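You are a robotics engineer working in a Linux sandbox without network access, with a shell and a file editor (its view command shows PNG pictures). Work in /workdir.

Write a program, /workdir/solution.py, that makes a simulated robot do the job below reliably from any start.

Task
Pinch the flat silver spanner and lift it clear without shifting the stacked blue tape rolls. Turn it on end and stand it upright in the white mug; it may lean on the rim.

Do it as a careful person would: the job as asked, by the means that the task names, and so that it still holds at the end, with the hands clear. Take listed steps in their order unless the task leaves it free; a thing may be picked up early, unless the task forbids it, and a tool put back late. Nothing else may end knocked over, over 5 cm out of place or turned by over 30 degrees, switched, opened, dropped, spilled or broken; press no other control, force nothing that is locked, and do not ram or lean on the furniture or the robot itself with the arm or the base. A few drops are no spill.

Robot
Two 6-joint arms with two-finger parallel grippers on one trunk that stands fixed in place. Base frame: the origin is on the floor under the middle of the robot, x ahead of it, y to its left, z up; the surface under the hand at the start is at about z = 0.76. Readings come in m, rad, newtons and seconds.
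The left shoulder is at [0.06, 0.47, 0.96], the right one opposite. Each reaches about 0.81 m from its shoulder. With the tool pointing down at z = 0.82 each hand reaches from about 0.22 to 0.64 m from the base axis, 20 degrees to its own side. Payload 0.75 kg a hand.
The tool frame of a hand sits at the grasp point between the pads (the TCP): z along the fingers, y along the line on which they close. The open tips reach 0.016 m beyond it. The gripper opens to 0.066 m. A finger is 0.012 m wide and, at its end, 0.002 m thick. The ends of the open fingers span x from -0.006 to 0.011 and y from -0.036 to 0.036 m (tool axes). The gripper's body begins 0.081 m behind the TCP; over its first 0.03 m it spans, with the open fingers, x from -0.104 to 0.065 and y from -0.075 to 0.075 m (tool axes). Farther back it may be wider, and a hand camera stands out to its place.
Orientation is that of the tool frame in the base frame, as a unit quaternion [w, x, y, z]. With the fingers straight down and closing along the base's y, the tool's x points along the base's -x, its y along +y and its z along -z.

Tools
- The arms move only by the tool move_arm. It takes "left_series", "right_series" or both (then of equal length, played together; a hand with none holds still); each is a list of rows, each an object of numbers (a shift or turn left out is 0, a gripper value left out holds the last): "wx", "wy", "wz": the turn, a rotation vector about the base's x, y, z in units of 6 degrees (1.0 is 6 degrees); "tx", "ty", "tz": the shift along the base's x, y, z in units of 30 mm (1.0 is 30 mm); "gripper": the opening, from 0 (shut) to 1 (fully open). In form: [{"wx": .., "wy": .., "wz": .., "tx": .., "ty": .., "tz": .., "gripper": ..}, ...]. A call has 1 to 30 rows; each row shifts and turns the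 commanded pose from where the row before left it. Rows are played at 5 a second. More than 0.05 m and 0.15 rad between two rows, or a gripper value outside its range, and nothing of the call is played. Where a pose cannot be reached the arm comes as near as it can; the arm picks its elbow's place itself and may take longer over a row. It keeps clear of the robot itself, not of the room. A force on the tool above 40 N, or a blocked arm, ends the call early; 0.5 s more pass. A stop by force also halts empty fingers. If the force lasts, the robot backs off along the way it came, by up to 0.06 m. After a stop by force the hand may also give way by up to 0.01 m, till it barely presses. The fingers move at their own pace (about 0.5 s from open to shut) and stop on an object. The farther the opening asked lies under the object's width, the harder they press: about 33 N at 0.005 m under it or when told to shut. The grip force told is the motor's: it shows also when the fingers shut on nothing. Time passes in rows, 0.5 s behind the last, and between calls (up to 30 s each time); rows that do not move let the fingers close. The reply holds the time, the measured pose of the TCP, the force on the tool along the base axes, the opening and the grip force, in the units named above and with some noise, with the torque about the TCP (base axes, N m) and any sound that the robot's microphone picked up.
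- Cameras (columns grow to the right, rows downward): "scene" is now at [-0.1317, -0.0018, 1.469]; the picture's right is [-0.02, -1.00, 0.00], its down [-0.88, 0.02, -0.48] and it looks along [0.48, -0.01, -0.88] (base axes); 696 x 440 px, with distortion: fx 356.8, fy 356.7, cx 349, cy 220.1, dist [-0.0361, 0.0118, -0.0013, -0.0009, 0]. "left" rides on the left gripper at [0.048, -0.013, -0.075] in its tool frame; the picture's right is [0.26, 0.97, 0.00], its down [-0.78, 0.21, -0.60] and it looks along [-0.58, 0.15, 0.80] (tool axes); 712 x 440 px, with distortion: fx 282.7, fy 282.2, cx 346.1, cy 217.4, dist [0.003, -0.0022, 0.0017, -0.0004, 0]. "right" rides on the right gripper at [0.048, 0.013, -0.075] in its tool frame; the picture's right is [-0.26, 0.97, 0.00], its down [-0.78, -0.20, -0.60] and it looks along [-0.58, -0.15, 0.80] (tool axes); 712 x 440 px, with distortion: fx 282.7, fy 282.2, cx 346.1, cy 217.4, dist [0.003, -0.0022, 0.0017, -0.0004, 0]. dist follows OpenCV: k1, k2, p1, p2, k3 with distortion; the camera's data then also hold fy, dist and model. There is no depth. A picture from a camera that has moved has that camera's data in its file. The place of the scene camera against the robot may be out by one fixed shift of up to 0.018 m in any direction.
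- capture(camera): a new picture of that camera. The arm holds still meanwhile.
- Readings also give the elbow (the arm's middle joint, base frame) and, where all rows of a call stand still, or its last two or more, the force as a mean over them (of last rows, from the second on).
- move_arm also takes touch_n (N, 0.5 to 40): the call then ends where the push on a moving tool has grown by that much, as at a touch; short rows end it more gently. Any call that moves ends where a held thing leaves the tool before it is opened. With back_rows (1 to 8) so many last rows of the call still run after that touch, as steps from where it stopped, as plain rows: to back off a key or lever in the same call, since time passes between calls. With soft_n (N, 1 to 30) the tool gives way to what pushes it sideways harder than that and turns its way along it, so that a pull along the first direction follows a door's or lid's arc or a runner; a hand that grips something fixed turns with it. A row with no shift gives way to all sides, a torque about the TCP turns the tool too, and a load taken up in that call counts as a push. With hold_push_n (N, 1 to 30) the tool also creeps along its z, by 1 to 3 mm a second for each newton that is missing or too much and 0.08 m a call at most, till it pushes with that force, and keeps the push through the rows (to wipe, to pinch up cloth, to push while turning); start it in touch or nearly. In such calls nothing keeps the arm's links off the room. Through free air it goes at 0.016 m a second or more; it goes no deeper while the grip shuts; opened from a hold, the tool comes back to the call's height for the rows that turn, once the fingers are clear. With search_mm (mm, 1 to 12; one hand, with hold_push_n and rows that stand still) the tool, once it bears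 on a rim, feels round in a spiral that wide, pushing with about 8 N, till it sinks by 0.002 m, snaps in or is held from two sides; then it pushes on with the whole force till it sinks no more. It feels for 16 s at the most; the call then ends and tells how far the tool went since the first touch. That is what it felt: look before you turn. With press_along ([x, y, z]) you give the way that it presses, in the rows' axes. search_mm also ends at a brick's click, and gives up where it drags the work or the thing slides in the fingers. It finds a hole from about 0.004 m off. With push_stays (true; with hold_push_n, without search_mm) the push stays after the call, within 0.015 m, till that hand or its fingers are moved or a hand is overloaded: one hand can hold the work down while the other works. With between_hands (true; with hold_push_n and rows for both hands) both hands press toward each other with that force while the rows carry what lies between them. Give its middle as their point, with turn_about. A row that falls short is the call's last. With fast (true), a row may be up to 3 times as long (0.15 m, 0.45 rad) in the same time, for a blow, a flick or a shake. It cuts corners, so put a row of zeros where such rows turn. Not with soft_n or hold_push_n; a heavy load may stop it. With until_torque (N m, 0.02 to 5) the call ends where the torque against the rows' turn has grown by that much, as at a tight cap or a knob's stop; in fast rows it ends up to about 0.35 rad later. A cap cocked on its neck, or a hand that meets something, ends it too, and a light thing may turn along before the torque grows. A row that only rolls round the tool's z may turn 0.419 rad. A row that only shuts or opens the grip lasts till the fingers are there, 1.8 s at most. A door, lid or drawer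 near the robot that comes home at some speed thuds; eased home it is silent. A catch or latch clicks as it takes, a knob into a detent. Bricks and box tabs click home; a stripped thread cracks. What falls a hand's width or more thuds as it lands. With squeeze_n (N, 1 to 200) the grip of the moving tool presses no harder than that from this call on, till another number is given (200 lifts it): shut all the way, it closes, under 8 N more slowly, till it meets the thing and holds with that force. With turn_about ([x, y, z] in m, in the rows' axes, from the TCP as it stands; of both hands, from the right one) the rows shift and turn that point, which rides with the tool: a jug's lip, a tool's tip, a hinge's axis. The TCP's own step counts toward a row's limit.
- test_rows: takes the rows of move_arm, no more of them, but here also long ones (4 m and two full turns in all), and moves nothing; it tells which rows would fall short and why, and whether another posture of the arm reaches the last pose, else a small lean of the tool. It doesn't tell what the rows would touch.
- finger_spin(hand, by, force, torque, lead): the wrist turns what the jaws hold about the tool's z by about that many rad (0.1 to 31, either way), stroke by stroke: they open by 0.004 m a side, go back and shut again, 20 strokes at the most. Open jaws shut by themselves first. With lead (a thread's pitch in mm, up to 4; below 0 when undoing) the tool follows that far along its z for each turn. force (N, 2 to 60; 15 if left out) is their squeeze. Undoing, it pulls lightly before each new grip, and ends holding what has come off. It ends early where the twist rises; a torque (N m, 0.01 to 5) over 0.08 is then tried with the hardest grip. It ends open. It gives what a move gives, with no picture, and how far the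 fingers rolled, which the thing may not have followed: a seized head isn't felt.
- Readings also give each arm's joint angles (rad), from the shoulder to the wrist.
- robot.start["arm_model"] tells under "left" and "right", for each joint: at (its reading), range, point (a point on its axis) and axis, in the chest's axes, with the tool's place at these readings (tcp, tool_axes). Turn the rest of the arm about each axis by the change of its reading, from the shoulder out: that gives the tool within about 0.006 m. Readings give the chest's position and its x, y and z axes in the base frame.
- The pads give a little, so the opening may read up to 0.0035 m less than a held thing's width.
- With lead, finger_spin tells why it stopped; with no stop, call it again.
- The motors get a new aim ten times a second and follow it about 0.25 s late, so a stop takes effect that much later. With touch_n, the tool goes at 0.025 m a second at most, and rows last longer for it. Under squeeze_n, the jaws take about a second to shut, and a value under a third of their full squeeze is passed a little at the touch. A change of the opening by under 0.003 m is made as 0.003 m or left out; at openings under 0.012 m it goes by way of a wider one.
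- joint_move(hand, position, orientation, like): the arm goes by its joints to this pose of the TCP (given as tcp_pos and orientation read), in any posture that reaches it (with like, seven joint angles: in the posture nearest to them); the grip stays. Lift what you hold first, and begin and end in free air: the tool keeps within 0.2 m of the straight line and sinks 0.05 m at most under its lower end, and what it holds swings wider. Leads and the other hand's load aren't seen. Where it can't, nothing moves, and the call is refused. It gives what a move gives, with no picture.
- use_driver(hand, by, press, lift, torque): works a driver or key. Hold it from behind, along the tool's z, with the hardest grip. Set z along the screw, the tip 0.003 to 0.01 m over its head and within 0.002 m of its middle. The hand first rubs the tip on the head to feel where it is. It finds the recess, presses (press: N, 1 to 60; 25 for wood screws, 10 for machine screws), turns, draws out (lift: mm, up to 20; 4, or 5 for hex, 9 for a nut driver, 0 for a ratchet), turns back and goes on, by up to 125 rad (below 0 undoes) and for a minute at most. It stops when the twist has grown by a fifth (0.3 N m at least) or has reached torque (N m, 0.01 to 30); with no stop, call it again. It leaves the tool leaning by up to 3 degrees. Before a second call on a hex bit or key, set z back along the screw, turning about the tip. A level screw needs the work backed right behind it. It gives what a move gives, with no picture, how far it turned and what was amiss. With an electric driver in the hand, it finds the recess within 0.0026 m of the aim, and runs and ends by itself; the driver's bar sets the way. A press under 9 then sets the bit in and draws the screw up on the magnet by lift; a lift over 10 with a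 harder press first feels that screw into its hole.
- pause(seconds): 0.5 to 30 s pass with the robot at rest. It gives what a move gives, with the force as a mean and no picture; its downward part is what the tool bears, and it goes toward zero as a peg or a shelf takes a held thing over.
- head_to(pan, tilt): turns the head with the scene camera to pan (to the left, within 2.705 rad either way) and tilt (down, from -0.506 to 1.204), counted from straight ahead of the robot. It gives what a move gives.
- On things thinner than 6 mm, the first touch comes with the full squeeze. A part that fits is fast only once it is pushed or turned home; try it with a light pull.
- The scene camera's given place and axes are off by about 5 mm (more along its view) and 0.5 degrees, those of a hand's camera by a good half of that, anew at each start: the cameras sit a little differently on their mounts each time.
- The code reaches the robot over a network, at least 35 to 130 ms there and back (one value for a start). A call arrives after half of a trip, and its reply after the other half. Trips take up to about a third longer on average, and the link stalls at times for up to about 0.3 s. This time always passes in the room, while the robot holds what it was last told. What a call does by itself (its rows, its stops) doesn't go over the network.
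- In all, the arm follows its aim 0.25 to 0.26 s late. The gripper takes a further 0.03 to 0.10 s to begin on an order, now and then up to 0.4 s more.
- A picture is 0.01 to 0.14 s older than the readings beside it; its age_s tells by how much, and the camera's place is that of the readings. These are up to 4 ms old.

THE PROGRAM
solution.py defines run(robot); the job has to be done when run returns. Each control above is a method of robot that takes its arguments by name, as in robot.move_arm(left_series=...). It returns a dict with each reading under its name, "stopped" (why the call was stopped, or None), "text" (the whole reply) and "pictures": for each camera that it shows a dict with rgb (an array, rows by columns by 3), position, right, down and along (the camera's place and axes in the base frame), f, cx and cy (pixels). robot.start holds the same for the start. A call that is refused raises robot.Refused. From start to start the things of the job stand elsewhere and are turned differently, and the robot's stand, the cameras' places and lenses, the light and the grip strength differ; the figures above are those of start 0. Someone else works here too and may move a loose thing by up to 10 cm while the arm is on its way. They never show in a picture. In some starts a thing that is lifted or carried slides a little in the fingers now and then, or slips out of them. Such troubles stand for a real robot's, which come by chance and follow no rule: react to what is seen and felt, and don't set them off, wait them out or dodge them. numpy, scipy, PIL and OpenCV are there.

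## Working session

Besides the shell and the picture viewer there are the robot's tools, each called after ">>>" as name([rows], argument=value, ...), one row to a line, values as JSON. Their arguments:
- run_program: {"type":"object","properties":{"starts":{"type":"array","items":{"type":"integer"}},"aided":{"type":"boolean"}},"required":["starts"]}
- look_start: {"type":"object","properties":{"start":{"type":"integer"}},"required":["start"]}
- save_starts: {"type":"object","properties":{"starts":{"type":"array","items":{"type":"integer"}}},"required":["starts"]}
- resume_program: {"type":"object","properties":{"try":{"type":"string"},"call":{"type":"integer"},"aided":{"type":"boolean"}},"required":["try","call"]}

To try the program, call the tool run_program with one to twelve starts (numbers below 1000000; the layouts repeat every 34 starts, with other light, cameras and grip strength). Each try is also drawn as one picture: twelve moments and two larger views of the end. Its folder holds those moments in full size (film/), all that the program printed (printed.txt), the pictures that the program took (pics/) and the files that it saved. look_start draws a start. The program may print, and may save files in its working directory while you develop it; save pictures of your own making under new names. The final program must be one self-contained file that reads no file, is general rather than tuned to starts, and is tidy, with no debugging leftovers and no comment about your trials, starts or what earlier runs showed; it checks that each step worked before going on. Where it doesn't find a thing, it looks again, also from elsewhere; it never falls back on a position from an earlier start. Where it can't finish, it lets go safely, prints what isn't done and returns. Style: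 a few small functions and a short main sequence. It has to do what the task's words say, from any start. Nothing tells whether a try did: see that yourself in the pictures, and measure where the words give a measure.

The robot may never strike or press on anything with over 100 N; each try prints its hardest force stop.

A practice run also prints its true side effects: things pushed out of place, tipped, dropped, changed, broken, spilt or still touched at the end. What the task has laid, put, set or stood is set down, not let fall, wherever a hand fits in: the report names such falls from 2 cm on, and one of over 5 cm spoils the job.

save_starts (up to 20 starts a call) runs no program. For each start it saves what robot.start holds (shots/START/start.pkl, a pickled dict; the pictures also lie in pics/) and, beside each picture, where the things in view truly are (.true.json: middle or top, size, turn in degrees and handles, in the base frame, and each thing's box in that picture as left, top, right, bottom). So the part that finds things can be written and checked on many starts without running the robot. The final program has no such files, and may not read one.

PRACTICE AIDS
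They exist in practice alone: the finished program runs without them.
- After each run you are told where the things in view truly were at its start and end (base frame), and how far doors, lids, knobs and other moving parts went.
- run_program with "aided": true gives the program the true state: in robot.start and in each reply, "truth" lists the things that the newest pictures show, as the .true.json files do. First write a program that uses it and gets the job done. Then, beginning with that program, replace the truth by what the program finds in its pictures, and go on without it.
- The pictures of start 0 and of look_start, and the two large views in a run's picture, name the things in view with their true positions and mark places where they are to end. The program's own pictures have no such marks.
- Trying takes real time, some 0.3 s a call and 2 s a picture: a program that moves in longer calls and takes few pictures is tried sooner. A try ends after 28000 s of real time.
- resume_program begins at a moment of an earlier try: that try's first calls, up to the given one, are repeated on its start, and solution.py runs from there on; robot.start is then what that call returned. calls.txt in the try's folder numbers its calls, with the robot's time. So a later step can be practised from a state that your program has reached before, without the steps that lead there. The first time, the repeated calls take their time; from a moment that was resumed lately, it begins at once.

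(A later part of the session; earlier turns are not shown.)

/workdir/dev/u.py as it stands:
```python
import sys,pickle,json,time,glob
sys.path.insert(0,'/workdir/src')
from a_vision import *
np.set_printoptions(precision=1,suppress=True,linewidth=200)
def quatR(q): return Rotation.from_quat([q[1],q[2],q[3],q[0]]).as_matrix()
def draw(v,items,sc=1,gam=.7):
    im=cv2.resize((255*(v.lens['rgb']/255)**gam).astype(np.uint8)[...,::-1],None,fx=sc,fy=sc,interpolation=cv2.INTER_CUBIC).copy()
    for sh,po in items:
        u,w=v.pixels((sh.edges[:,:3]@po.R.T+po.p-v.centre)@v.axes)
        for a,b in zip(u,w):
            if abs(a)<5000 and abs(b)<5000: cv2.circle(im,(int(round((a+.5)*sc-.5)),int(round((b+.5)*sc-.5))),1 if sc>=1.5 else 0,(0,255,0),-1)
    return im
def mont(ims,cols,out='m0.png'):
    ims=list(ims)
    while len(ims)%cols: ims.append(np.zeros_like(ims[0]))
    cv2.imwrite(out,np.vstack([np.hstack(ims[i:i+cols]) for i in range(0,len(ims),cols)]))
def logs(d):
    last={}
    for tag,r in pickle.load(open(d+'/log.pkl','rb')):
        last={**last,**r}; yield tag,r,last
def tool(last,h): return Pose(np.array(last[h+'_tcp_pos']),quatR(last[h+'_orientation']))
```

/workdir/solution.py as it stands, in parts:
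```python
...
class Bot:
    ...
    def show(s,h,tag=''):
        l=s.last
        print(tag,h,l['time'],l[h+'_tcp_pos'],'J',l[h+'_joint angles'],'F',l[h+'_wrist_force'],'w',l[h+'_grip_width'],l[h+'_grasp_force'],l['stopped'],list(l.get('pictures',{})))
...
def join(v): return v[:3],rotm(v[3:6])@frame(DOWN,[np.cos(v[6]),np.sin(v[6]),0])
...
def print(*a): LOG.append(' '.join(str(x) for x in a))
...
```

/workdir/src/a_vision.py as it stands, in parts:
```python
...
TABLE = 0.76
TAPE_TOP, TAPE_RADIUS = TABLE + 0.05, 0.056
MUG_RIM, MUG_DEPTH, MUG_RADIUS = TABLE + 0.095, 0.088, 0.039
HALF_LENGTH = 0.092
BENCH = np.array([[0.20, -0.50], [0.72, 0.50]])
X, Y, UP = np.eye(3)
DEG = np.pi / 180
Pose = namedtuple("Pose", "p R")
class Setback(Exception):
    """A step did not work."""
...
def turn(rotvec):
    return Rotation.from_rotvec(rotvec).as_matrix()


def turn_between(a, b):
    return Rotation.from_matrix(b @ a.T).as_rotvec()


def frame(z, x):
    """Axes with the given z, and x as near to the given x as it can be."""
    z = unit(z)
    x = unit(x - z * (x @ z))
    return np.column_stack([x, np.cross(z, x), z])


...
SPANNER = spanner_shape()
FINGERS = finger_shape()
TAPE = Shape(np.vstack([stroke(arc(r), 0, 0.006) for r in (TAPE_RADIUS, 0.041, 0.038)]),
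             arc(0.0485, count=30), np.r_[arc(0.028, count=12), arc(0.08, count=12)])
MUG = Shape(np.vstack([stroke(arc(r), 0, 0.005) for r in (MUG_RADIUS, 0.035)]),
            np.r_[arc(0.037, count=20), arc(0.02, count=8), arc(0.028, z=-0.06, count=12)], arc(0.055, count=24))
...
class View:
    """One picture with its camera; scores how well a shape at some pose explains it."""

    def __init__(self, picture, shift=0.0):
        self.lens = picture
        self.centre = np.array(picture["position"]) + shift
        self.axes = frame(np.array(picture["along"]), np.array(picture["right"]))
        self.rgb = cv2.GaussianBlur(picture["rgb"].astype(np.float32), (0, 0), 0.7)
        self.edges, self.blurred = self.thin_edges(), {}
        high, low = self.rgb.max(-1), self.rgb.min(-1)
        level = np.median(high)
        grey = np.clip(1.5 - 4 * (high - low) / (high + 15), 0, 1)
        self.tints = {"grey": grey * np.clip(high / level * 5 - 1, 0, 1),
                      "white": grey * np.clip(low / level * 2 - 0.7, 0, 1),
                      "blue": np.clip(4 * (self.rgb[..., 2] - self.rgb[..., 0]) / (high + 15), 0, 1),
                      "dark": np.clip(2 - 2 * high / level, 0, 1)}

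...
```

View /workdir/m0.png

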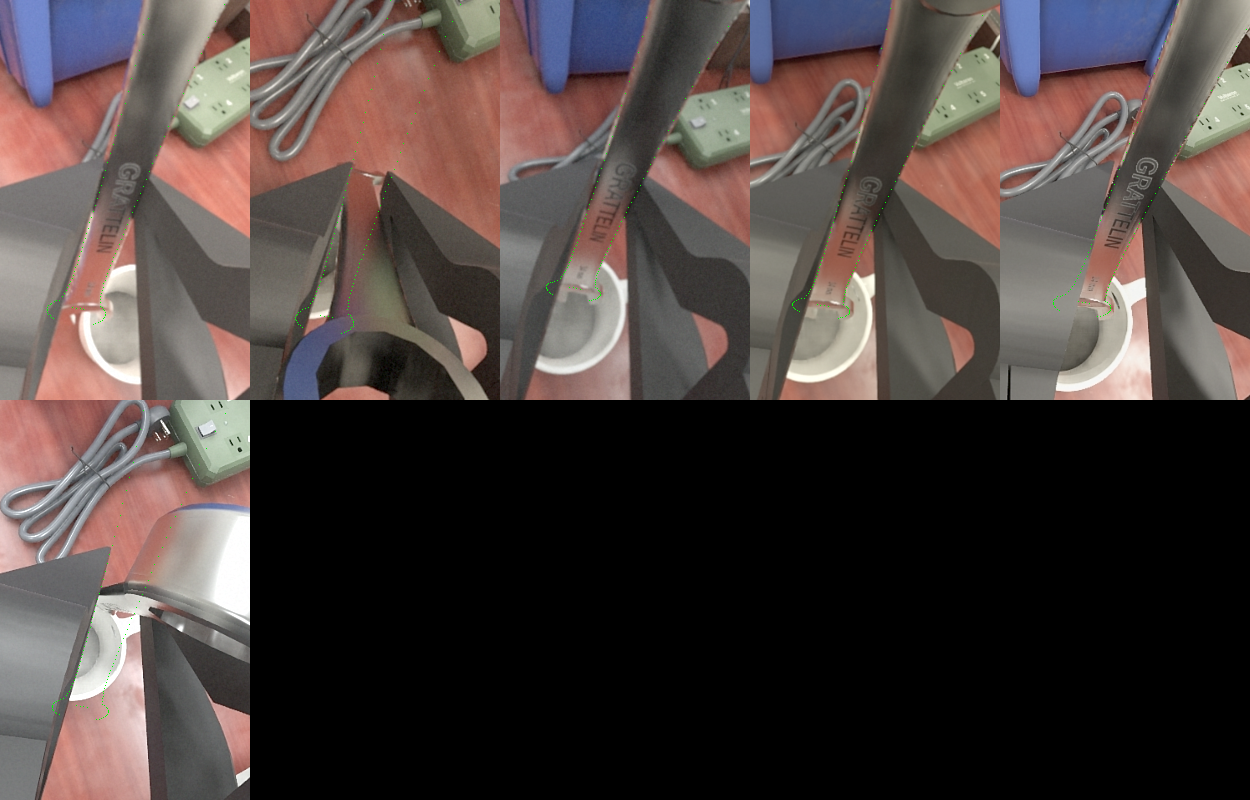

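```bash
cd /workdir; sed -i '/^from scipy.optimize import least_squares/d' src/a_vision.py; cat > src/b_arm.py <<'E'


# ---------------------------------------------------------------- arms

OPEN = 0.066
WRIST_BEHIND, WRIST_REACH = 0.2, 0.594
JOINTS = [0, 1, 3, 4, 5, 6]


class Rig:
    """The robot's controls and its latest readings."""

    def __init__(self, robot):
        self.robot, self.readings = robot, dict(robot.start)
        self.arms = [Arm(self, "left", 1), Arm(self, "right", -1)]

    def do(self, control, **arguments):
        try:
            reply = getattr(self.robot, control)(**arguments)
        except self.robot.Refused as refusal:
            raise Setback(f"{control} was refused: {refusal}") from None
        self.readings.update(reply)
        return reply

    def picture(self, camera):
        return self.do("capture", camera=camera)["pictures"][camera]


class Arm:
    def __init__(self, rig, name, side):
        self.rig, self.name, self.side = rig, name, side
        model = {key: np.array(value) for key, value in rig.readings["arm_model"][name].items()}
        chest = np.array(rig.readings["chest position"])
        self.axes, self.points, self.zero = model["axis"][JOINTS], model["point"][JOINTS] + chest, model["at"][JOINTS]
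        self.tool = Pose(model["tcp"] + chest, frame(model["tool_axes"][2], model["tool_axes"][0]))
        self.limits, self.shoulder = model["range"][JOINTS].T, self.points[1]
        self.home = Pose(np.array([0.26, side * 0.40, TABLE + 0.30]), frame(-UP, -X))
        self.camera_shift, self.camera_trust = np.zeros(3), 0.7

    @property
    def pose(self):
        w, *xyz = self.rig.readings[f"{self.name}_orientation"]
        return Pose(np.array(self.rig.readings[f"{self.name}_tcp_pos"]), Rotation.from_quat([*xyz, w]).as_matrix())

    @property
    def joints(self):
        return np.array(self.rig.readings[f"{self.name}_joint angles"])[JOINTS]

    @property
    def width(self):
        return self.rig.readings[f"{self.name}_grip_width"]

    def forward(self, joints):
        """The tool's pose and its Jacobian."""
        R, t, axes, points = np.eye(3), np.zeros(3), [], []
        for axis, point, step in zip(self.axes, self.points, turn(self.axes * (joints - self.zero)[:, None])):
            axes.append(R @ axis)
            points.append(R @ point + t)
            t, R = t + R @ (point - step @ point), R @ step
        p = R @ self.tool.p + t
        return Pose(p, R @ self.tool.R), np.c_[np.cross(axes, p - np.array(points)), axes].T

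    def solve(self, goal):
        """Joint angles for a pose, clear of the joints' stops and of a straight wrist; else None."""
        if np.linalg.norm(goal.p - WRIST_BEHIND * goal.R[:, 2] - self.shoulder) > WRIST_REACH:
            return None
        joints = self.zero.copy()
        for _ in range(60):
            now, jacobian = self.forward(joints)
            error = np.r_[goal.p - now.p, turn_between(now.R, goal.R)]
            if abs(error).max() < 1e-4:
                break
            step = np.linalg.solve(jacobian.T @ jacobian + 1e-5 * np.eye(6), jacobian.T @ error)
            joints += step / max(1, abs(step).max() / 0.4)
        if joints[4] < 0:
            joints[3:] = joints[3] + np.pi, -joints[4], joints[5] + np.pi
        joints = (joints + np.pi) % (2 * np.pi) - np.pi
        inside = (joints > self.limits[0] + 0.12).all() and (joints < self.limits[1] - 0.12).all()
        return joints if abs(error).max() < 1e-3 and inside and joints[4] > 0.3 else None

    def reaches(self, *poses):
        """Whether the arm can pass through these poses without a flip of the wrist."""
        postures = [self.solve(pose) for pose in poses]
        return all(q is not None and abs(q - postures[0]).max() < 1.2 for q in postures)

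    def play(self, steps, opening=None):
        """Send (shift, turn) steps as rows."""
        rows = [dict(zip(("tx", "ty", "tz", "wx", "wy", "wz"), map(float, [*shift / 0.03, *spin / (6 * DEG)])))
                for shift, spin in steps]
        if opening is not None:
            rows[0]["gripper"] = opening / OPEN
        for first in range(0, len(rows), 30):
            stopped = self.rig.do("move_arm", **{f"{self.name}_series": rows[first:first + 30]})["stopped"]
            if stopped:
                raise Setback(f"the {self.name} arm was stopped: {stopped}")

    def step(self, shift, spin=np.zeros(3), pace=0.02, opening=None):
        count = int(max(np.linalg.norm(shift) / pace, np.linalg.norm(spin) / 0.1)) + 1
        self.play([(shift / count, spin / count)] * count, opening)

    def move(self, goal, slack=0.003, pace=0.02, tries=5):
        """Go straight to a pose, aiming anew until the soft joints have got there."""
        for _ in range(tries):
            shift, spin = goal.p - self.pose.p, turn_between(self.pose.R, goal.R)
            if np.linalg.norm(shift) < slack and np.linalg.norm(spin) < 10 * slack:
                return
            self.step(shift, spin, pace)

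    def travel(self, goal, opening=None):
        """Go far, well above the table, by turning all joints evenly."""
        start, end = self.joints, self.solve(goal)
        if end is None:
            raise Setback(f"the {self.name} arm cannot reach {goal.p.round(2)}")
        for count in range(1, 120):
            path = [self.forward(q)[0] for q in np.linspace(start, end, count + 1)]
            steps = [(b.p - a.p, turn_between(a.R, b.R)) for a, b in zip(path, path[1:])]
            if all(np.linalg.norm(shift) < 0.03 and np.linalg.norm(spin) < 0.12 for shift, spin in steps):
                break
        self.play(steps, opening)
        self.move(goal, slack=0.008)

    def rise(self, height):
        """Lift the hand straight up to a height above the table, as far as the arm reaches."""
        for z in np.arange(TABLE + height, self.pose.p[2] + 0.01, -0.02):
            if self.solve(Pose(np.r_[self.pose.p[:2], z], self.pose.R)) is not None:
                return self.step((z - self.pose.p[2]) * UP)

    def feel_down(self, most):
        """Sink in small steps until the hand no longer follows."""
        for _ in range(round(most / 0.003)):
            before = self.pose.p[2]
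            self.step(-0.003 * UP)
            if before - self.pose.p[2] < 0.001:
                return

    def grip(self, opening):
        self.play([(np.zeros(3), np.zeros(3))] * 3, opening)

    def park(self):
        if np.linalg.norm(self.pose.p - self.home.p) > 0.03:
            self.rise(0.24)
            self.travel(self.home, OPEN)

    def look(self):
        """A view from the hand's camera, its place corrected by where the open fingertips show."""
        picture, tool = self.rig.picture(self.name), self.pose
        view = View(picture)
        if self.width > OPEN - 0.001:
            tips, match = fit(view, FINGERS, "dark", tool, [0.012, 0.012, 0.012, 0, 0, 0], pull=0.01)
            if match > self.camera_trust:
                self.camera_shift, self.camera_trust = (tool.p - tips.p) @ tool.R, match
        view.centre += tool.R @ self.camera_shift
        return view
E
python3 - <<'E'
s=open('/workdir/src/a_vision.py').read()
s=s.replace('def __init__(self, picture, shift=0.0):','def __init__(self, picture):').replace('np.array(picture["position"]) + shift','np.array(picture["position"], float)')
open('/workdir/src/a_vision.py','w').write(s)
E
cat > src/c_job.py <<'E'


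# ---------------------------------------------------------------- planning

PINCH = np.array([0.003, 0.0, 0.010])  # where the shank lies between the pads, in the tool frame
OFF_CENTRE = 0.015  # the pinch lies this far from the middle, toward the end that will be on top

# end: +1 if the jaw will be the foot, -1 if the ring; tilt: the hand's lean along the spanner.
Grip = namedtuple("Grip", "end tilt")
GRIPS = [Grip(end, tilt * DEG) for tilt in (20, 28, 36) for end in (-1, 1)]


def raised(pose, height):
    return Pose(pose.p + height * UP, pose.R)


def within(tool, pose):
    return Pose((pose.p - tool.p) @ tool.R, tool.R.T @ pose.R)


def pinch_pose(spanner, grip):
    """The tool's pose for pinching a lying spanner by its edges, the foot on the side that the camera sees."""
    footward, normal = grip.end * spanner.R[:, 0], spanner.R[:, 2]
    R = frame(np.sin(grip.tilt) * footward - np.cos(grip.tilt) * normal, -footward)
    return Pose(spanner.p - OFF_CENTRE * footward - R @ PINCH, R)


def standing_pose(held, end, foot, heading, lean):
    """The tool's pose that puts the held spanner's foot at a point, its top leaning away along heading."""
    ahead, footward = np.array([np.cos(heading), np.sin(heading), 0]), end * held.R[:, 0]
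    R = frame(-np.cos(lean) * UP - np.sin(lean) * ahead, np.cross(ahead, UP)) @ frame(footward, Y).T
    return Pose(foot - R @ (held.p + HALF_LENGTH * footward), R)


def way_in(arm, held, end, rim):
    """The tool's poses with the foot over the mug and on its floor, or None if out of reach."""
    outward = np.arctan2(*(rim - arm.shoulder)[1::-1])
    tilt = np.arcsin(end * held.R[2, 0])
    for lean, entry_lean in ((15, 15), (15, 5), (8, 0), (0, -8)):
        for swing in (28, 40, 16, -28, -16, 0):
            heading = outward + arm.side * swing * DEG
            entry = standing_pose(held, end, rim + 0.02 * UP, heading, entry_lean * DEG)
            floor = standing_pose(held, end, rim - MUG_DEPTH * UP, heading, max(lean * DEG, 31 * DEG - tilt))
            if tilt > 8 * DEG and arm.reaches(raised(entry, 0.03), entry, floor):
                return entry, floor


def choose(rig, spanner, rim):
    """An arm and a grip that reach the spanner, and if possible the way into the mug as well."""
    nearest_first = sorted(rig.arms, key=lambda arm: np.linalg.norm(spanner.p - arm.shoulder))
    options = [(arm, grip, pinch_pose(spanner, grip)) for arm in nearest_first for grip in GRIPS]
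    options = [(arm, grip, tool) for arm, grip, tool in options if arm.reaches(tool, raised(tool, 0.09))]
    for arm, grip, tool in options:
        way = way_in(arm, within(tool, spanner), grip.end, rim)
        if way:
            return arm, grip, way
    if not options:
        raise Setback("the spanner is out of reach")
    return *options[0][:2], None


# ---------------------------------------------------------------- finding things

def search_bench(view, shape, tint, height):
    middle, half = BENCH.mean(0), (BENCH[1] - BENCH[0]) / 2
    return fit(view, shape, tint, Pose(np.r_[middle, height], np.eye(3)), [*half, 0, 0, 0, 0], 16000, (2.5, 1.2), 0)


def find_mug(view):
    mug, match = search_bench(view, MUG, "white", MUG_RIM)
    if match < 0.75:
        raise Setback("the mug is not in view")
    return mug.p


def find_spanner(view):
    tape, match = search_bench(view, TAPE, "blue", TAPE_TOP)
    spanner, match = fit(view, SPANNER, "grey", raised(tape, 0.002), [0.04, 0.04, 0, 0, 0, np.pi], 12000, (2, 1), 0)
    if match < 0.55:
        raise Setback("the spanner is not in view")
    return spanner, tape


def sight_mug(arm, rim, entry):
    """The rim's middle as this arm finds it in the posture in which it will set the spanner in."""
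    arm.travel(raised(entry, 0.02), OPEN)
    mug, match = fit(arm.look(), MUG, "white", Pose(rim, np.eye(3)), [0.05, 0.05, 0.025, 0.1, 0.1, 0], 6000, (8, 4, 2, 1.2))
    if match < 0.6:
        raise Setback("the mug is not under the hand")
    return mug.p


def sight_spanner(arm, spanner, tape, doubt):
    """The poses of the spanner and of the tape under it, from the hand's camera."""
    view, blurs = arm.look(), (8, 4, 2, 1.2)
    seen, match = fit(view, TAPE, "blue", tape, [doubt, doubt, doubt * 0.6, doubt * 3, doubt * 3, 0], 6000, blurs)
    guess = Pose(seen.p + seen.R @ ((spanner.p - tape.p) @ tape.R), seen.R @ tape.R.T @ spanner.R)
    spanner, match = fit(view, SPANNER, "grey", guess, [doubt / 2, doubt / 2, 0, 0, 0, doubt * 5])
    if match < 0.55:
        raise Setback("the spanner is not under the hand")
    return spanner, seen


def check_held(arm, held):
    """The spanner's pose in the tool frame, as it shows between the fingers now."""
    if arm.width < 0.007:
        raise Setback("the spanner has slipped from the pinch")
    view, tool = arm.look(), arm.pose
    seen, match = fit(view, SPANNER, None, Pose(tool.p + tool.R @ held.p, tool.R @ held.R),
                      [0.015, 0.002, 0.012, 0.08, 0.6, 0.1], 6000, pull=0.04)
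    if match < 0.27:
        raise Setback("the spanner has swung round in the pinch")
    return within(tool, seen)


# ---------------------------------------------------------------- the steps

def pinch(arm, spanner, tape, grip):
    """Straddle the shank, correcting by eye on the way down, shut and lift. Returns the held pose."""
    arm.travel(raised(pinch_pose(spanner, grip), 0.09), OPEN)
    spanner, tape = sight_spanner(arm, spanner, tape, 0.05)
    arm.grip(0.036)
    for height, slack in ((0.04, 0.008), (0.018, 0.002), (0.0, 0.003)):
        for _ in range(3):
            arm.move(raised(pinch_pose(spanner, grip), height), slack * 0.7, pace=0.012, tries=4 if height else 2)
            spanner, tape = sight_spanner(arm, spanner, tape, 0.015)
            miss = np.linalg.norm(raised(pinch_pose(spanner, grip), height).p - arm.pose.p)
            if miss < slack:
                break
        if miss > slack + 0.004:
            raise Setback("the fingers did not get round the spanner")
    lying = within(arm.pose, spanner)
    arm.grip(0.0)
    arm.step(0.05 * UP, pace=0.012)
    flat = np.array([1, 0, 1])
    return Pose(lying.p * flat, frame(lying.R[:, 2] * flat, lying.R[:, 0] * flat))


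def stand_in_mug(arm, held, end, rim):
    """Turn the spanner on end, lower it to the mug's floor and let go."""
    seen = check_held(arm, held)
    arm.rise(0.2)
    arm.travel(raised(way_in(arm, seen, end, rim)[0], 0.03))
    seen = check_held(arm, held)
    entry, floor = way_in(arm, seen, end, rim)
    arm.move(entry)
    check_held(arm, held)
    arm.move(raised(floor, 0.06), pace=0.01, tries=2)
    check_held(arm, held)
    arm.move(raised(floor, 0.004), pace=0.01, tries=2)
    check_held(arm, held)
    arm.feel_down(0.012)
    arm.grip(0.028)
    arm.step(-0.07 * floor.R[:, 2] + 0.03 * UP)
    arm.step(0.04 * UP, opening=OPEN)
    arm.look()


def run(robot):
    rig = Rig(robot)
    rig.do("head_to", pan=0.0, tilt=0.9)
    for arm in rig.arms:
        arm.park()
    view = View(rig.picture("scene"))
    rim, (spanner, tape) = find_mug(view), find_spanner(view)
    arm, grip, way = choose(rig, spanner, rim)
    rim = sight_mug(arm, rim, way[0])
    held = pinch(arm, spanner, tape, grip)
    stand_in_mug(arm, held, grip.end, rim)
    arm.park()
    rig.picture("scene")
E
cat > dev/hook.py <<'E'


# ---- development logging
import pickle as _pk, sys as _sys, traceback as _tb
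_LOG=[]; _fit=fit; _run=run; _do=Rig.do; _DEV={}
def _who():
    f=_sys._getframe(2); n=[]
    while f:
        if f.f_globals is globals() and not f.f_code.co_name.startswith(('_','<')): n.append(f.f_code.co_name)
        f=f.f_back
    return '/'.join(n[::-1][2:])
def fit(view,shape,tint,guess,*a,**k):
    r=_fit(view,shape,tint,guess,*a,**k)
    name=[n for n,s in globals().items() if s is shape][0]
    _LOG.append(dict(kind='fit',who=_who(),shape=name,pic=view.lens,centre=view.centre.copy(),guess=tuple(guess),pose=tuple(r[0]),q=float(r[1]))); return r
def _do2(self,control,**a):
    if 'before' in _DEV: _DEV['before'](self,control,a,_who())
    r=_do(self,control,**a); _LOG.append(dict(kind=control,who=_who(),args=a,reply=r))
    if control=='capture' and a['camera']!='scene' and 'truth' in r and _DEV.get('truth',1):
        _LOG.append(dict(kind='capture',who='truth',args=dict(camera='scene'),reply=self.robot.capture(camera='scene')))
    return r
Rig.do=_do2
def run(robot):
    _LOG.append(dict(kind='start',who='',args={},reply=dict(robot.start)))
    try: _run(robot)
    except Exception as e: print('CRASH',_tb.format_exc()[-400:])
    _pk.dump(_LOG,open('log.pkl','wb'))
E
cat > dev/build.sh <<'E'
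cd /workdir; cat src/a_vision.py src/b_arm.py src/c_job.py > src/prog.py; cat src/prog.py "$@" > solution.py
E
sh dev/build.sh dev/hook.py; sed -i 's/from a_vision import/from prog import/' dev/u.py
cat > dev/t10.py <<'E'
from u import *
class R: start=pickle.load(open('shots/0/start.pkl','rb'))
rig=Rig(R)
for c in [(.38,.12),(.43,.12),(.43,.17),(.38,.17),(.38,.07),(.48,.12),(.48,.02),(.38,.22),(.38,.02),(.43,.07)]:
  for e in ((0,0),(.02,-.015),(.02,.015)):
    sp=Pose(np.r_[np.add(c,e),.812],frame(UP,-Y)); rim=np.r_[np.add(c,e)+[.02,-.22],MUG_RIM]; t=time.time()
    arm,grip,way=choose(rig,sp,rim); T=pinch_pose(sp,grip)
    print(c,arm.name,grip.end,round(grip.tilt/DEG),(arm.solve(T)/DEG).round().astype(int),way and [((arm.solve(w)/DEG).round().astype(int),round(np.arcsin(-w.R[2,2])/DEG)) for w in way][0],round(time.time()-t,1))
E
python3 dev/t10.py | sed 's/array//g'
```

```text
(0.38, 0.12) left -1 20 [ 54  47  65 -12  85 146] (([  66,   41,   58,  -46,   41, -120]), 35) 0.0
(0.38, 0.12) left -1 20 [ 53  53  53 -12  90 145] (([  65,   48,   46,  -42,   45, -126]), 35) 0.0
(0.38, 0.12) left -1 20 [ 51  47  64 -12  84 144] (([  64,   41,   59,  -47,   41, -119]), 35) 0.0
(0.43, 0.12) left -1 20 [ 50  55  50 -13  91 141] (([  63,   49,   43,  -41,   46, -127]), 35) 0.0
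(0.43, 0.12) left 1 20 [ 36  36  85  22  49 -67] (([  64,   48,   51,  -61,   38, -108]), 25) 0.0
(0.43, 0.12) left -1 20 [ 47  55  48 -13  91 138] (([  61,   49,   44,  -41,   46, -127]), 35) 0.0
(0.43, 0.17) left -1 20 [ 46  46  67 -14  82 140] (([  61,   38,   64,  -49,   39, -117]), 35) 0.0
(0.43, 0.17) left -1 20 [ 46  51  56 -14  87 138] (([  60,   44,   53,  -44,   43, -122]), 35) 0.0
(0.43, 0.17) left -1 20 [ 43  47  66 -14  82 137] (([  58,   38,   64,  -48,   39, -117]), 35) 0.0
(0.38, 0.17) left -1 20 [ 50  39  79 -13  77 145] (([  65,   32,   75,  -53,   37, -110]), 35) 0.0
(0.38, 0.17) left -1 20 [ 50  44  71 -13  81 143] (([  64,   37,   66,  -49,   39, -115]), 35) 0.0
(0.38, 0.17) left -1 20 [ 47  40  79 -14  77 142] (([  62,   32,   75,  -54,   37, -110]), 35) 0.0
(0.38, 0.07) left 1 20 [ 45  31  95  21  42 -60] (([  65,   50,   42,  -27,   38, -146]), 35) 0.0
(0.38, 0.07) left 1 20 [ 44  35  87  20  45 -59] (([ 66,  45,  61, -75,  21, -98]), 20) 0.0
(0.38, 0.07) left 1 20 [ 42  32  93  22  43 -63] (([  63,   49,   44,  -28,   37, -145]), 35) 0.0
(0.48, 0.12) left 1 20 [ 32  39  80  21  52 -70] (([  58,   45,   57,  -54,   24, -119]), 25) 0.0
(0.48, 0.12) left 1 28 [ 30  42  77  32  51 -78] (([ 58,  45,  61, -75,  22, -98]), 20) 0.1
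(0.48, 0.12) left 1 20 [ 30  41  77  21  54 -72] (([  56,   45,   57,  -54,   24, -119]), 25) 0.0
(0.48, 0.02) right -1 28 [ 42  54  52  25  56 -59] (([  40,   14,   99,  -48,   36, -112]), 43) 0.0
(0.48, 0.02) right -1 28 [ 40  56  49  25  58 -61] (([  37,   16,   96,  -47,   37, -113]), 43) 0.0
(0.48, 0.02) right -1 36 [ 40  58  48  34  54 -66] (([  38,   21,   85,  -30,   45, -130]), 51) 0.0
(0.38, 0.22) left -1 20 [ 46  33  91 -14  71 143] (([  63,   24,   88,  -60,   34, -102]), 35) 0.0
(0.38, 0.22) left -1 20 [ 46  37  83 -14  74 141] (([  62,   29,   80,  -56,   36, -107]), 35) 0.0
(0.38, 0.22) left -1 20 [ 43  34  90 -15  71 140] (([  60,   24,   88,  -60,   34, -102]), 35) 0.0
(0.38, 0.02) left 1 28 [ 47  35  90  31  38 -66] (([  69,   47,   58,  -72,   22, -102]), 20) 0.1
(0.38, 0.02) right -1 20 [ 49  43  73  17  50 -50] (([ 48,   2, 121, -75,  33, -82]), 35) 0.1
(0.38, 0.02) left 1 28 [ 44  36  89  32  40 -69] (([  67,   46,   59,  -74,   22, -100]), 20) 0.1
(0.43, 0.07) left 1 20 [ 41  37  84  20  48 -62] (([  64,   45,   60,  -74,   21, -100]), 20) 0.0
(0.43, 0.07) right -1 28 [ 47  55  51  23  55 -54] (([  45,   13,  100,  -48,   36, -111]), 43) 0.1
(0.43, 0.07) left 1 20 [ 38  38  82  21  50 -64] (([ 62,  45,  61, -74,  21, -99]), 20) 0.0
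```

```bash
cd /workdir && ls -la . src dev && cat dev/build.sh && cat src/a_vision.py
```

```text
.:
total 4260
drwxr-xr-x  8 agent agent    4096 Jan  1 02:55 .
drwxr-xr-x 22 root  root     4096 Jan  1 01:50 ..
-rw-r--r--  1 agent agent    1879 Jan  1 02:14 camerr.py
drwxr-xr-x  2 agent agent    4096 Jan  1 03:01 dev
-rw-r--r--  1 agent agent  955587 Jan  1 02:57 m0.png
-rw-r--r--  1 agent agent 3331493 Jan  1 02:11 m1.png
drwxr-xr-x  2 agent agent    4096 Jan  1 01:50 pics
drwxr-xr-x 20 agent agent    4096 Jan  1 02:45 runs
drwxr-xr-x 42 agent agent    4096 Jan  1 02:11 shots
-rw-r--r--  1 agent agent   25251 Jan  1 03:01 solution.py
drwxr-xr-x  2 agent agent    4096 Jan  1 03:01 src
drwxr-xr-x  3 agent agent    4096 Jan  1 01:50 start0
-rw-r--r--  1 agent agent     798 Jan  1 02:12 tab.py

dev:
total 104
drwxr-xr-x 2 agent agent 4096 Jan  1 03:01 .
drwxr-xr-x 8 agent agent 4096 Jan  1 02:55 ..
-rw-r--r-- 1 agent agent  109 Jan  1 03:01 build.sh
-rw-r--r-- 1 agent agent 1791 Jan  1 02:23 e2.py
-rw-r--r-- 1 agent agent 3543 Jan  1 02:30 e3.py
-rw-r--r-- 1 agent agent 3428 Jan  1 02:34 e4.py
-rw-r--r-- 1 agent agent 3628 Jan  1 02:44 e5.py
-rw-r--r-- 1 agent agent 1278 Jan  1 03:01 hook.py
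-rw-r--r-- 1 agent agent 1063 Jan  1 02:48 inh.py
-rw-r--r-- 1 agent agent  817 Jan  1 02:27 kin.py
-rw-r--r-- 1 agent agent 4667 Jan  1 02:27 lib0.py
-rw-r--r-- 1 agent agent  517 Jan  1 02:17 mont.py
-rw-r--r-- 1 agent agent 1601 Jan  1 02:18 t1.py
-rw-r--r-- 1 agent agent  621 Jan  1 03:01 t10.py
-rw-r--r-- 1 agent agent 1151 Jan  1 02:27 t2.py
-rw-r--r-- 1 agent agent 1171 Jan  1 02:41 t3.py
-rw-r--r-- 1 agent agent 1712 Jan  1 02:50 t4.py
-rw-r--r-- 1 agent agent  967 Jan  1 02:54 t5.py
-rw-r--r-- 1 agent agent  488 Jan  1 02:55 t6.py
-rw-r--r-- 1 agent agent 1360 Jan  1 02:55 t7.py
-rw-r--r-- 1 agent agent 1295 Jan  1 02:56 t8.py
-rw-r--r-- 1 agent agent 1270 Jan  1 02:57 t9.py
-rw-r--r-- 1 agent agent  773 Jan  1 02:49 tagm.py
-rw-r--r-- 1 agent agent 1077 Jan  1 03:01 u.py
-rw-r--r-- 1 agent agent 2107 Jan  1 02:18 vis0.py

src:
total 60
drwxr-xr-x 2 agent agent  4096 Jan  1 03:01 .
drwxr-xr-x 8 agent agent  4096 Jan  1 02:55 ..
-rw-r--r-- 1 agent agent  9647 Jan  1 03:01 a_vision.py
-rw-r--r-- 1 agent agent  7010 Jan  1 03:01 b_arm.py
-rw-r--r-- 1 agent agent  7316 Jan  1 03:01 c_job.py
-rw-r--r-- 1 agent agent 23973 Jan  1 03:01 prog.py
cd /workdir; cat src/a_vision.py src/b_arm.py src/c_job.py > src/prog.py; cat src/prog.py "$@" > solution.py
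"""Pinch the spanner off the tape rolls, turn it on end and stand it in the mug."""
from collections import namedtuple

import cv2
import numpy as np
from scipy.spatial.transform import Rotation

# Sizes in metres.
TABLE = 0.76
TAPE_TOP, TAPE_RADIUS = TABLE + 0.05, 0.056
MUG_RIM, MUG_DEPTH, MUG_RADIUS = TABLE + 0.095, 0.088, 0.039
HALF_LENGTH = 0.092
BENCH = np.array([[0.20, -0.50], [0.72, 0.50]])

X, Y, UP = np.eye(3)
DEG = np.pi / 180
Pose = namedtuple("Pose", "p R")


class Setback(Exception):
    """A step did not work."""


def unit(v):
    return v / np.linalg.norm(v, axis=-1, keepdims=True)


def turn(rotvec):
    return Rotation.from_rotvec(rotvec).as_matrix()


def turn_between(a, b):
    return Rotation.from_matrix(b @ a.T).as_rotvec()


def frame(z, x):
    """Axes with the given z, and x as near to the given x as it can be."""
    z = unit(z)
    x = unit(x - z * (x @ z))
    return np.column_stack([x, np.cross(z, x), z])


# ---------------------------------------------------------------- shapes

# edges: rows of (point, tangent, half thickness); inside and outside: points on and beside the thing.
Shape = namedtuple("Shape", "edges inside outside")


def stroke(corners, half=0.0, spacing=0.003):
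    """Edge points along a line that runs anticlockwise round the material."""
    corners = np.array(corners, float)
    run = np.r_[0, np.cumsum(np.linalg.norm(np.diff(corners, axis=0), axis=1))]
    at = np.linspace(0, run[-1], max(3, round(run[-1] / spacing)) + 1)
    line = np.column_stack([np.interp(at, run, c) for c in corners.T])
    return np.c_[(line[1:] + line[:-1]) / 2, unit(np.diff(line, axis=0)), np.full(len(at) - 1, half)]


def arc(radius, x=0.0, z=0.0, start=0, end=360, count=60):
    a = np.linspace(start, end, count) * DEG
    return np.c_[x + radius * np.cos(a), radius * np.sin(a), np.full(count, z)]


def spanner_shape():
    """Flat in the xy plane, with the open jaw toward +x and the ring toward -x."""
    side = np.array([[-69, 7.4, 0], [-60, 6.6, 0], [-40, 6.3, 0], [0, 6.5, 0], [25, 6.8, 0],
                     [42, 7.3, 0], [53, 8.2, 0], [63, 9.8, 0]]) / 1000
    edges = [stroke(side * [1, -1, 1], 0.001), stroke(side[::-1], 0.001),
             stroke(arc(0.0158, 0.0775, 0, 42, 142), 0.003, 0.002), stroke(arc(0.0158, 0.0775, 0, 218, 318), 0.003, 0.002),
             stroke([[0.072, -0.004, 0], [0.072, 0.004, 0]][::-1], 0.003, 0.002),
             stroke(arc(0.0112, -0.0805, 0, 40, 320), 0.004, 0.002), stroke(arc(0.0075, -0.0805)[::-1], 0.004, 0.003)]
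    xs = np.linspace(-0.068, 0.068, 18)
    inside = [(x, 0, 0) for x in xs] + [(0.08, 0.012, 0), (0.08, -0.012, 0)]
    outside = [(x, y, 0) for x in xs[:-2] for y in (-0.014, 0.014)] + [(0.085, 0, 0), (-0.0805, 0, 0), (0.1, 0, 0), (-0.1, 0, 0)]
    return Shape(np.vstack(edges), inside, outside)


def finger_shape():
    """The ends of the open fingers in the tool frame."""
    edges, inside = [], []
    for s in (-1, 1):
        top, low = np.array([0.0085, s * 0.0327, 0.0165]), np.array([-0.0015, s * 0.0327, 0.0165])
        outer, inner = 0.02 * np.array([0.17, s * 0.495, -1]), 0.02 * np.array([-0.3, s * 0.11, -1])
        edges += [stroke(line, 0, 0.001) for line in ([top, low], [top, top + outer], [low, low + inner])]
        inside += [(top + low + k * (outer + inner)) / 2 for k in (0.15, 0.3, 0.5, 0.8)]
    return Shape(np.vstack(edges), inside, [(0.003, s * 0.028, 0.0165) for s in (-1, 1)])


SPANNER = spanner_shape()
FINGERS = finger_shape()
TAPE = Shape(np.vstack([stroke(arc(r), 0, 0.006) for r in (TAPE_RADIUS, 0.041, 0.038)]),
             arc(0.0485, count=30), np.r_[arc(0.028, count=12), arc(0.08, count=12)])
MUG = Shape(np.vstack([stroke(arc(r), 0, 0.005) for r in (MUG_RADIUS, 0.035)]),
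            np.r_[arc(0.037, count=20), arc(0.02, count=8), arc(0.028, z=-0.06, count=12)], arc(0.055, count=24))


# ---------------------------------------------------------------- vision

class View:
    """One picture with its camera; scores how well a shape at some pose explains it."""

    def __init__(self, picture):
        self.lens = picture
        self.centre = np.array(picture["position"], float)
        self.axes = frame(np.array(picture["along"]), np.array(picture["right"]))
        self.rgb = cv2.GaussianBlur(picture["rgb"].astype(np.float32), (0, 0), 0.7)
        self.edges, self.blurred = self.thin_edges(), {}
        high, low = self.rgb.max(-1), self.rgb.min(-1)
        level = np.median(high)
        grey = np.clip(1.5 - 4 * (high - low) / (high + 15), 0, 1)
        self.tints = {"grey": grey * np.clip(high / level * 5 - 1, 0, 1),
                      "white": grey * np.clip(low / level * 2 - 0.7, 0, 1),
                      "blue": np.clip(4 * (self.rgb[..., 2] - self.rgb[..., 0]) / (high + 15), 0, 1),
                      "dark": np.clip(2 - 2 * high / level, 0, 1)}

    def thin_edges(self):
        """Edge ridges, each pixel holding its strength times (cos, sin) of twice its direction."""
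        root = np.sqrt(self.rgb + 8)
        gx, gy = cv2.Sobel(root, -1, 1, 0), cv2.Sobel(root, -1, 0, 1)
        a, b = (gx * gx - gy * gy).sum(-1), (2 * gx * gy).sum(-1)
        strength, angle = (a * a + b * b) ** 0.25, np.arctan2(b, a)
        rows, cols = np.indices(a.shape, np.float32)
        dx, dy = np.cos(angle / 2), np.sin(angle / 2)
        beside = [cv2.remap(strength, cols + s * dx, rows + s * dy, cv2.INTER_LINEAR) for s in (-1, 1)]
        noise = np.median(strength)
        weight = np.clip((strength - 1.5 * noise) / (strength + 3 * noise), 0, 1) * (strength >= np.maximum(*beside))
        weight[:2], weight[-2:], weight[:, :2], weight[:, -2:] = 0, 0, 0, 0
        return np.dstack([weight * np.cos(angle), weight * np.sin(angle)])

    def pixels(self, points):
        """Pixel coordinates of points given in the camera's own axes."""
        c = self.lens
        depth = np.maximum(points[..., 2], 1e-3)
        x, y = points[..., 0] / depth, points[..., 1] / depth
        k1, k2, p1, p2, k3 = map(float, c["dist"])
        r = np.minimum(x * x + y * y, 3)
        gain = 1 + r * (k1 + r * (k2 + r * k3))
        return (np.float32(c["cx"] + c["f"] * (x * gain + 2 * p1 * x * y + p2 * (r + 2 * x * x))),
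                np.float32(c["cy"] + c["fy"] * (y * gain + p1 * (r + 2 * y * y) + 2 * p2 * x * y)))

    def sample(self, image, points):
        """The image's values at points in the camera's axes, and which points are in the picture."""
        u, v = self.pixels(points)
        shown = (u > 2) & (u < image.shape[1] - 3) & (v > 2) & (v < image.shape[0] - 3)
        return cv2.remap(image, u, v, cv2.INTER_LINEAR), shown

    def score(self, shape, tint, p, R, blur):
        """Edge match plus colour match for a batch of poses."""
        if blur not in self.blurred:
            self.blurred[blur] = cv2.GaussianBlur(self.edges, (0, 0), blur) * blur * 2.5
        origin = ((p - self.centre) @ self.axes)[:, None].astype(np.float32)
        basis = (R.transpose(0, 2, 1) @ self.axes).astype(np.float32)
        point, tangent, half = np.split(shape.edges.astype(np.float32), [3, 6], axis=1)
        point, tangent, normal = origin + point @ basis, tangent @ basis, basis[:, 2:]
        if half.any():
            hidden_wall = np.sign((np.cross(tangent, normal) * point).sum(-1, keepdims=True))
            point = point - hidden_wall * np.sign((normal * origin).sum(-1, keepdims=True)) * half * normal
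        dx, dy = (tangent[..., i] * point[..., 2] - point[..., i] * tangent[..., 2] for i in (0, 1))
        seen, shown = self.sample(self.blurred[blur], point)
        match = (seen[..., 0] * (dy * dy - dx * dx) - seen[..., 1] * 2 * dx * dy) / (dx * dx + dy * dy + 1e-12)
        total = (np.clip(match, -0.3, 0.9) * shown).sum(1) / np.maximum(shown.sum(1), 0.5 * shown.shape[1])
        if tint:
            for sign, where in ((0.5, shape.inside), (-0.5, shape.outside)):
                seen, shown = self.sample(self.tints[tint], origin + np.float32(where) @ basis)
                total += sign * seen.sum(1) / np.maximum(shown.sum(1), 0.5 * shown.shape[1])
        return total


def fit(view, shape, tint, guess, spread, samples=3000, blurs=(5, 2.5, 1.2), pull=0.02):
    """The best pose near a guess, and its score.

    spread bounds the shift (m) and turn (rad) along the guess's own axes. The search is a
    random sampling, refined by differential evolution on ever sharper edges.
    """
    rng, spread = np.random.default_rng(0), np.array(spread, float)

    def poses(x):
        x = x * spread
        return guess.p + x[:, :3] @ guess.R.T, guess.R @ Rotation.from_euler("xyz", x[:, 3:]).as_matrix()

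    def rate(x, blur):
        fits = [view.score(shape, tint, *poses(x[i:i + 2000]), blur) for i in range(0, len(x), 2000)]
        return np.concatenate(fits) - pull * (x * x).sum(1) - (abs(x).max(1) > 1)

    crowd = rng.uniform(-1, 1, (samples, 6)) * (spread > 0)
    for blur in blurs:
        rates = rate(crowd, blur)
        keep = np.argsort(-rates)[:80]
        crowd, rates = crowd[keep], rates[keep]
        for _ in range(24):
            a, b = rng.integers(80, size=(2, 80))
            stride = 10 ** rng.uniform(-1.7, 0, (80, 1))
            trial = crowd + stride * (crowd[a] - crowd[b] + 0.02 * rng.normal(size=(80, 6)) * (spread > 0))
            trial[::3] += (crowd[rates.argmax()] - crowd[::3])
            trial_rates = rate(trial, blur)
            better = trial_rates > rates
            crowd[better], rates[better] = trial[better], trial_rates[better]
    p, R = poses(crowd[[rates.argmax()]])
    return Pose(p[0], R[0]), view.score(shape, tint, p, R, blurs[-1])[0]
```

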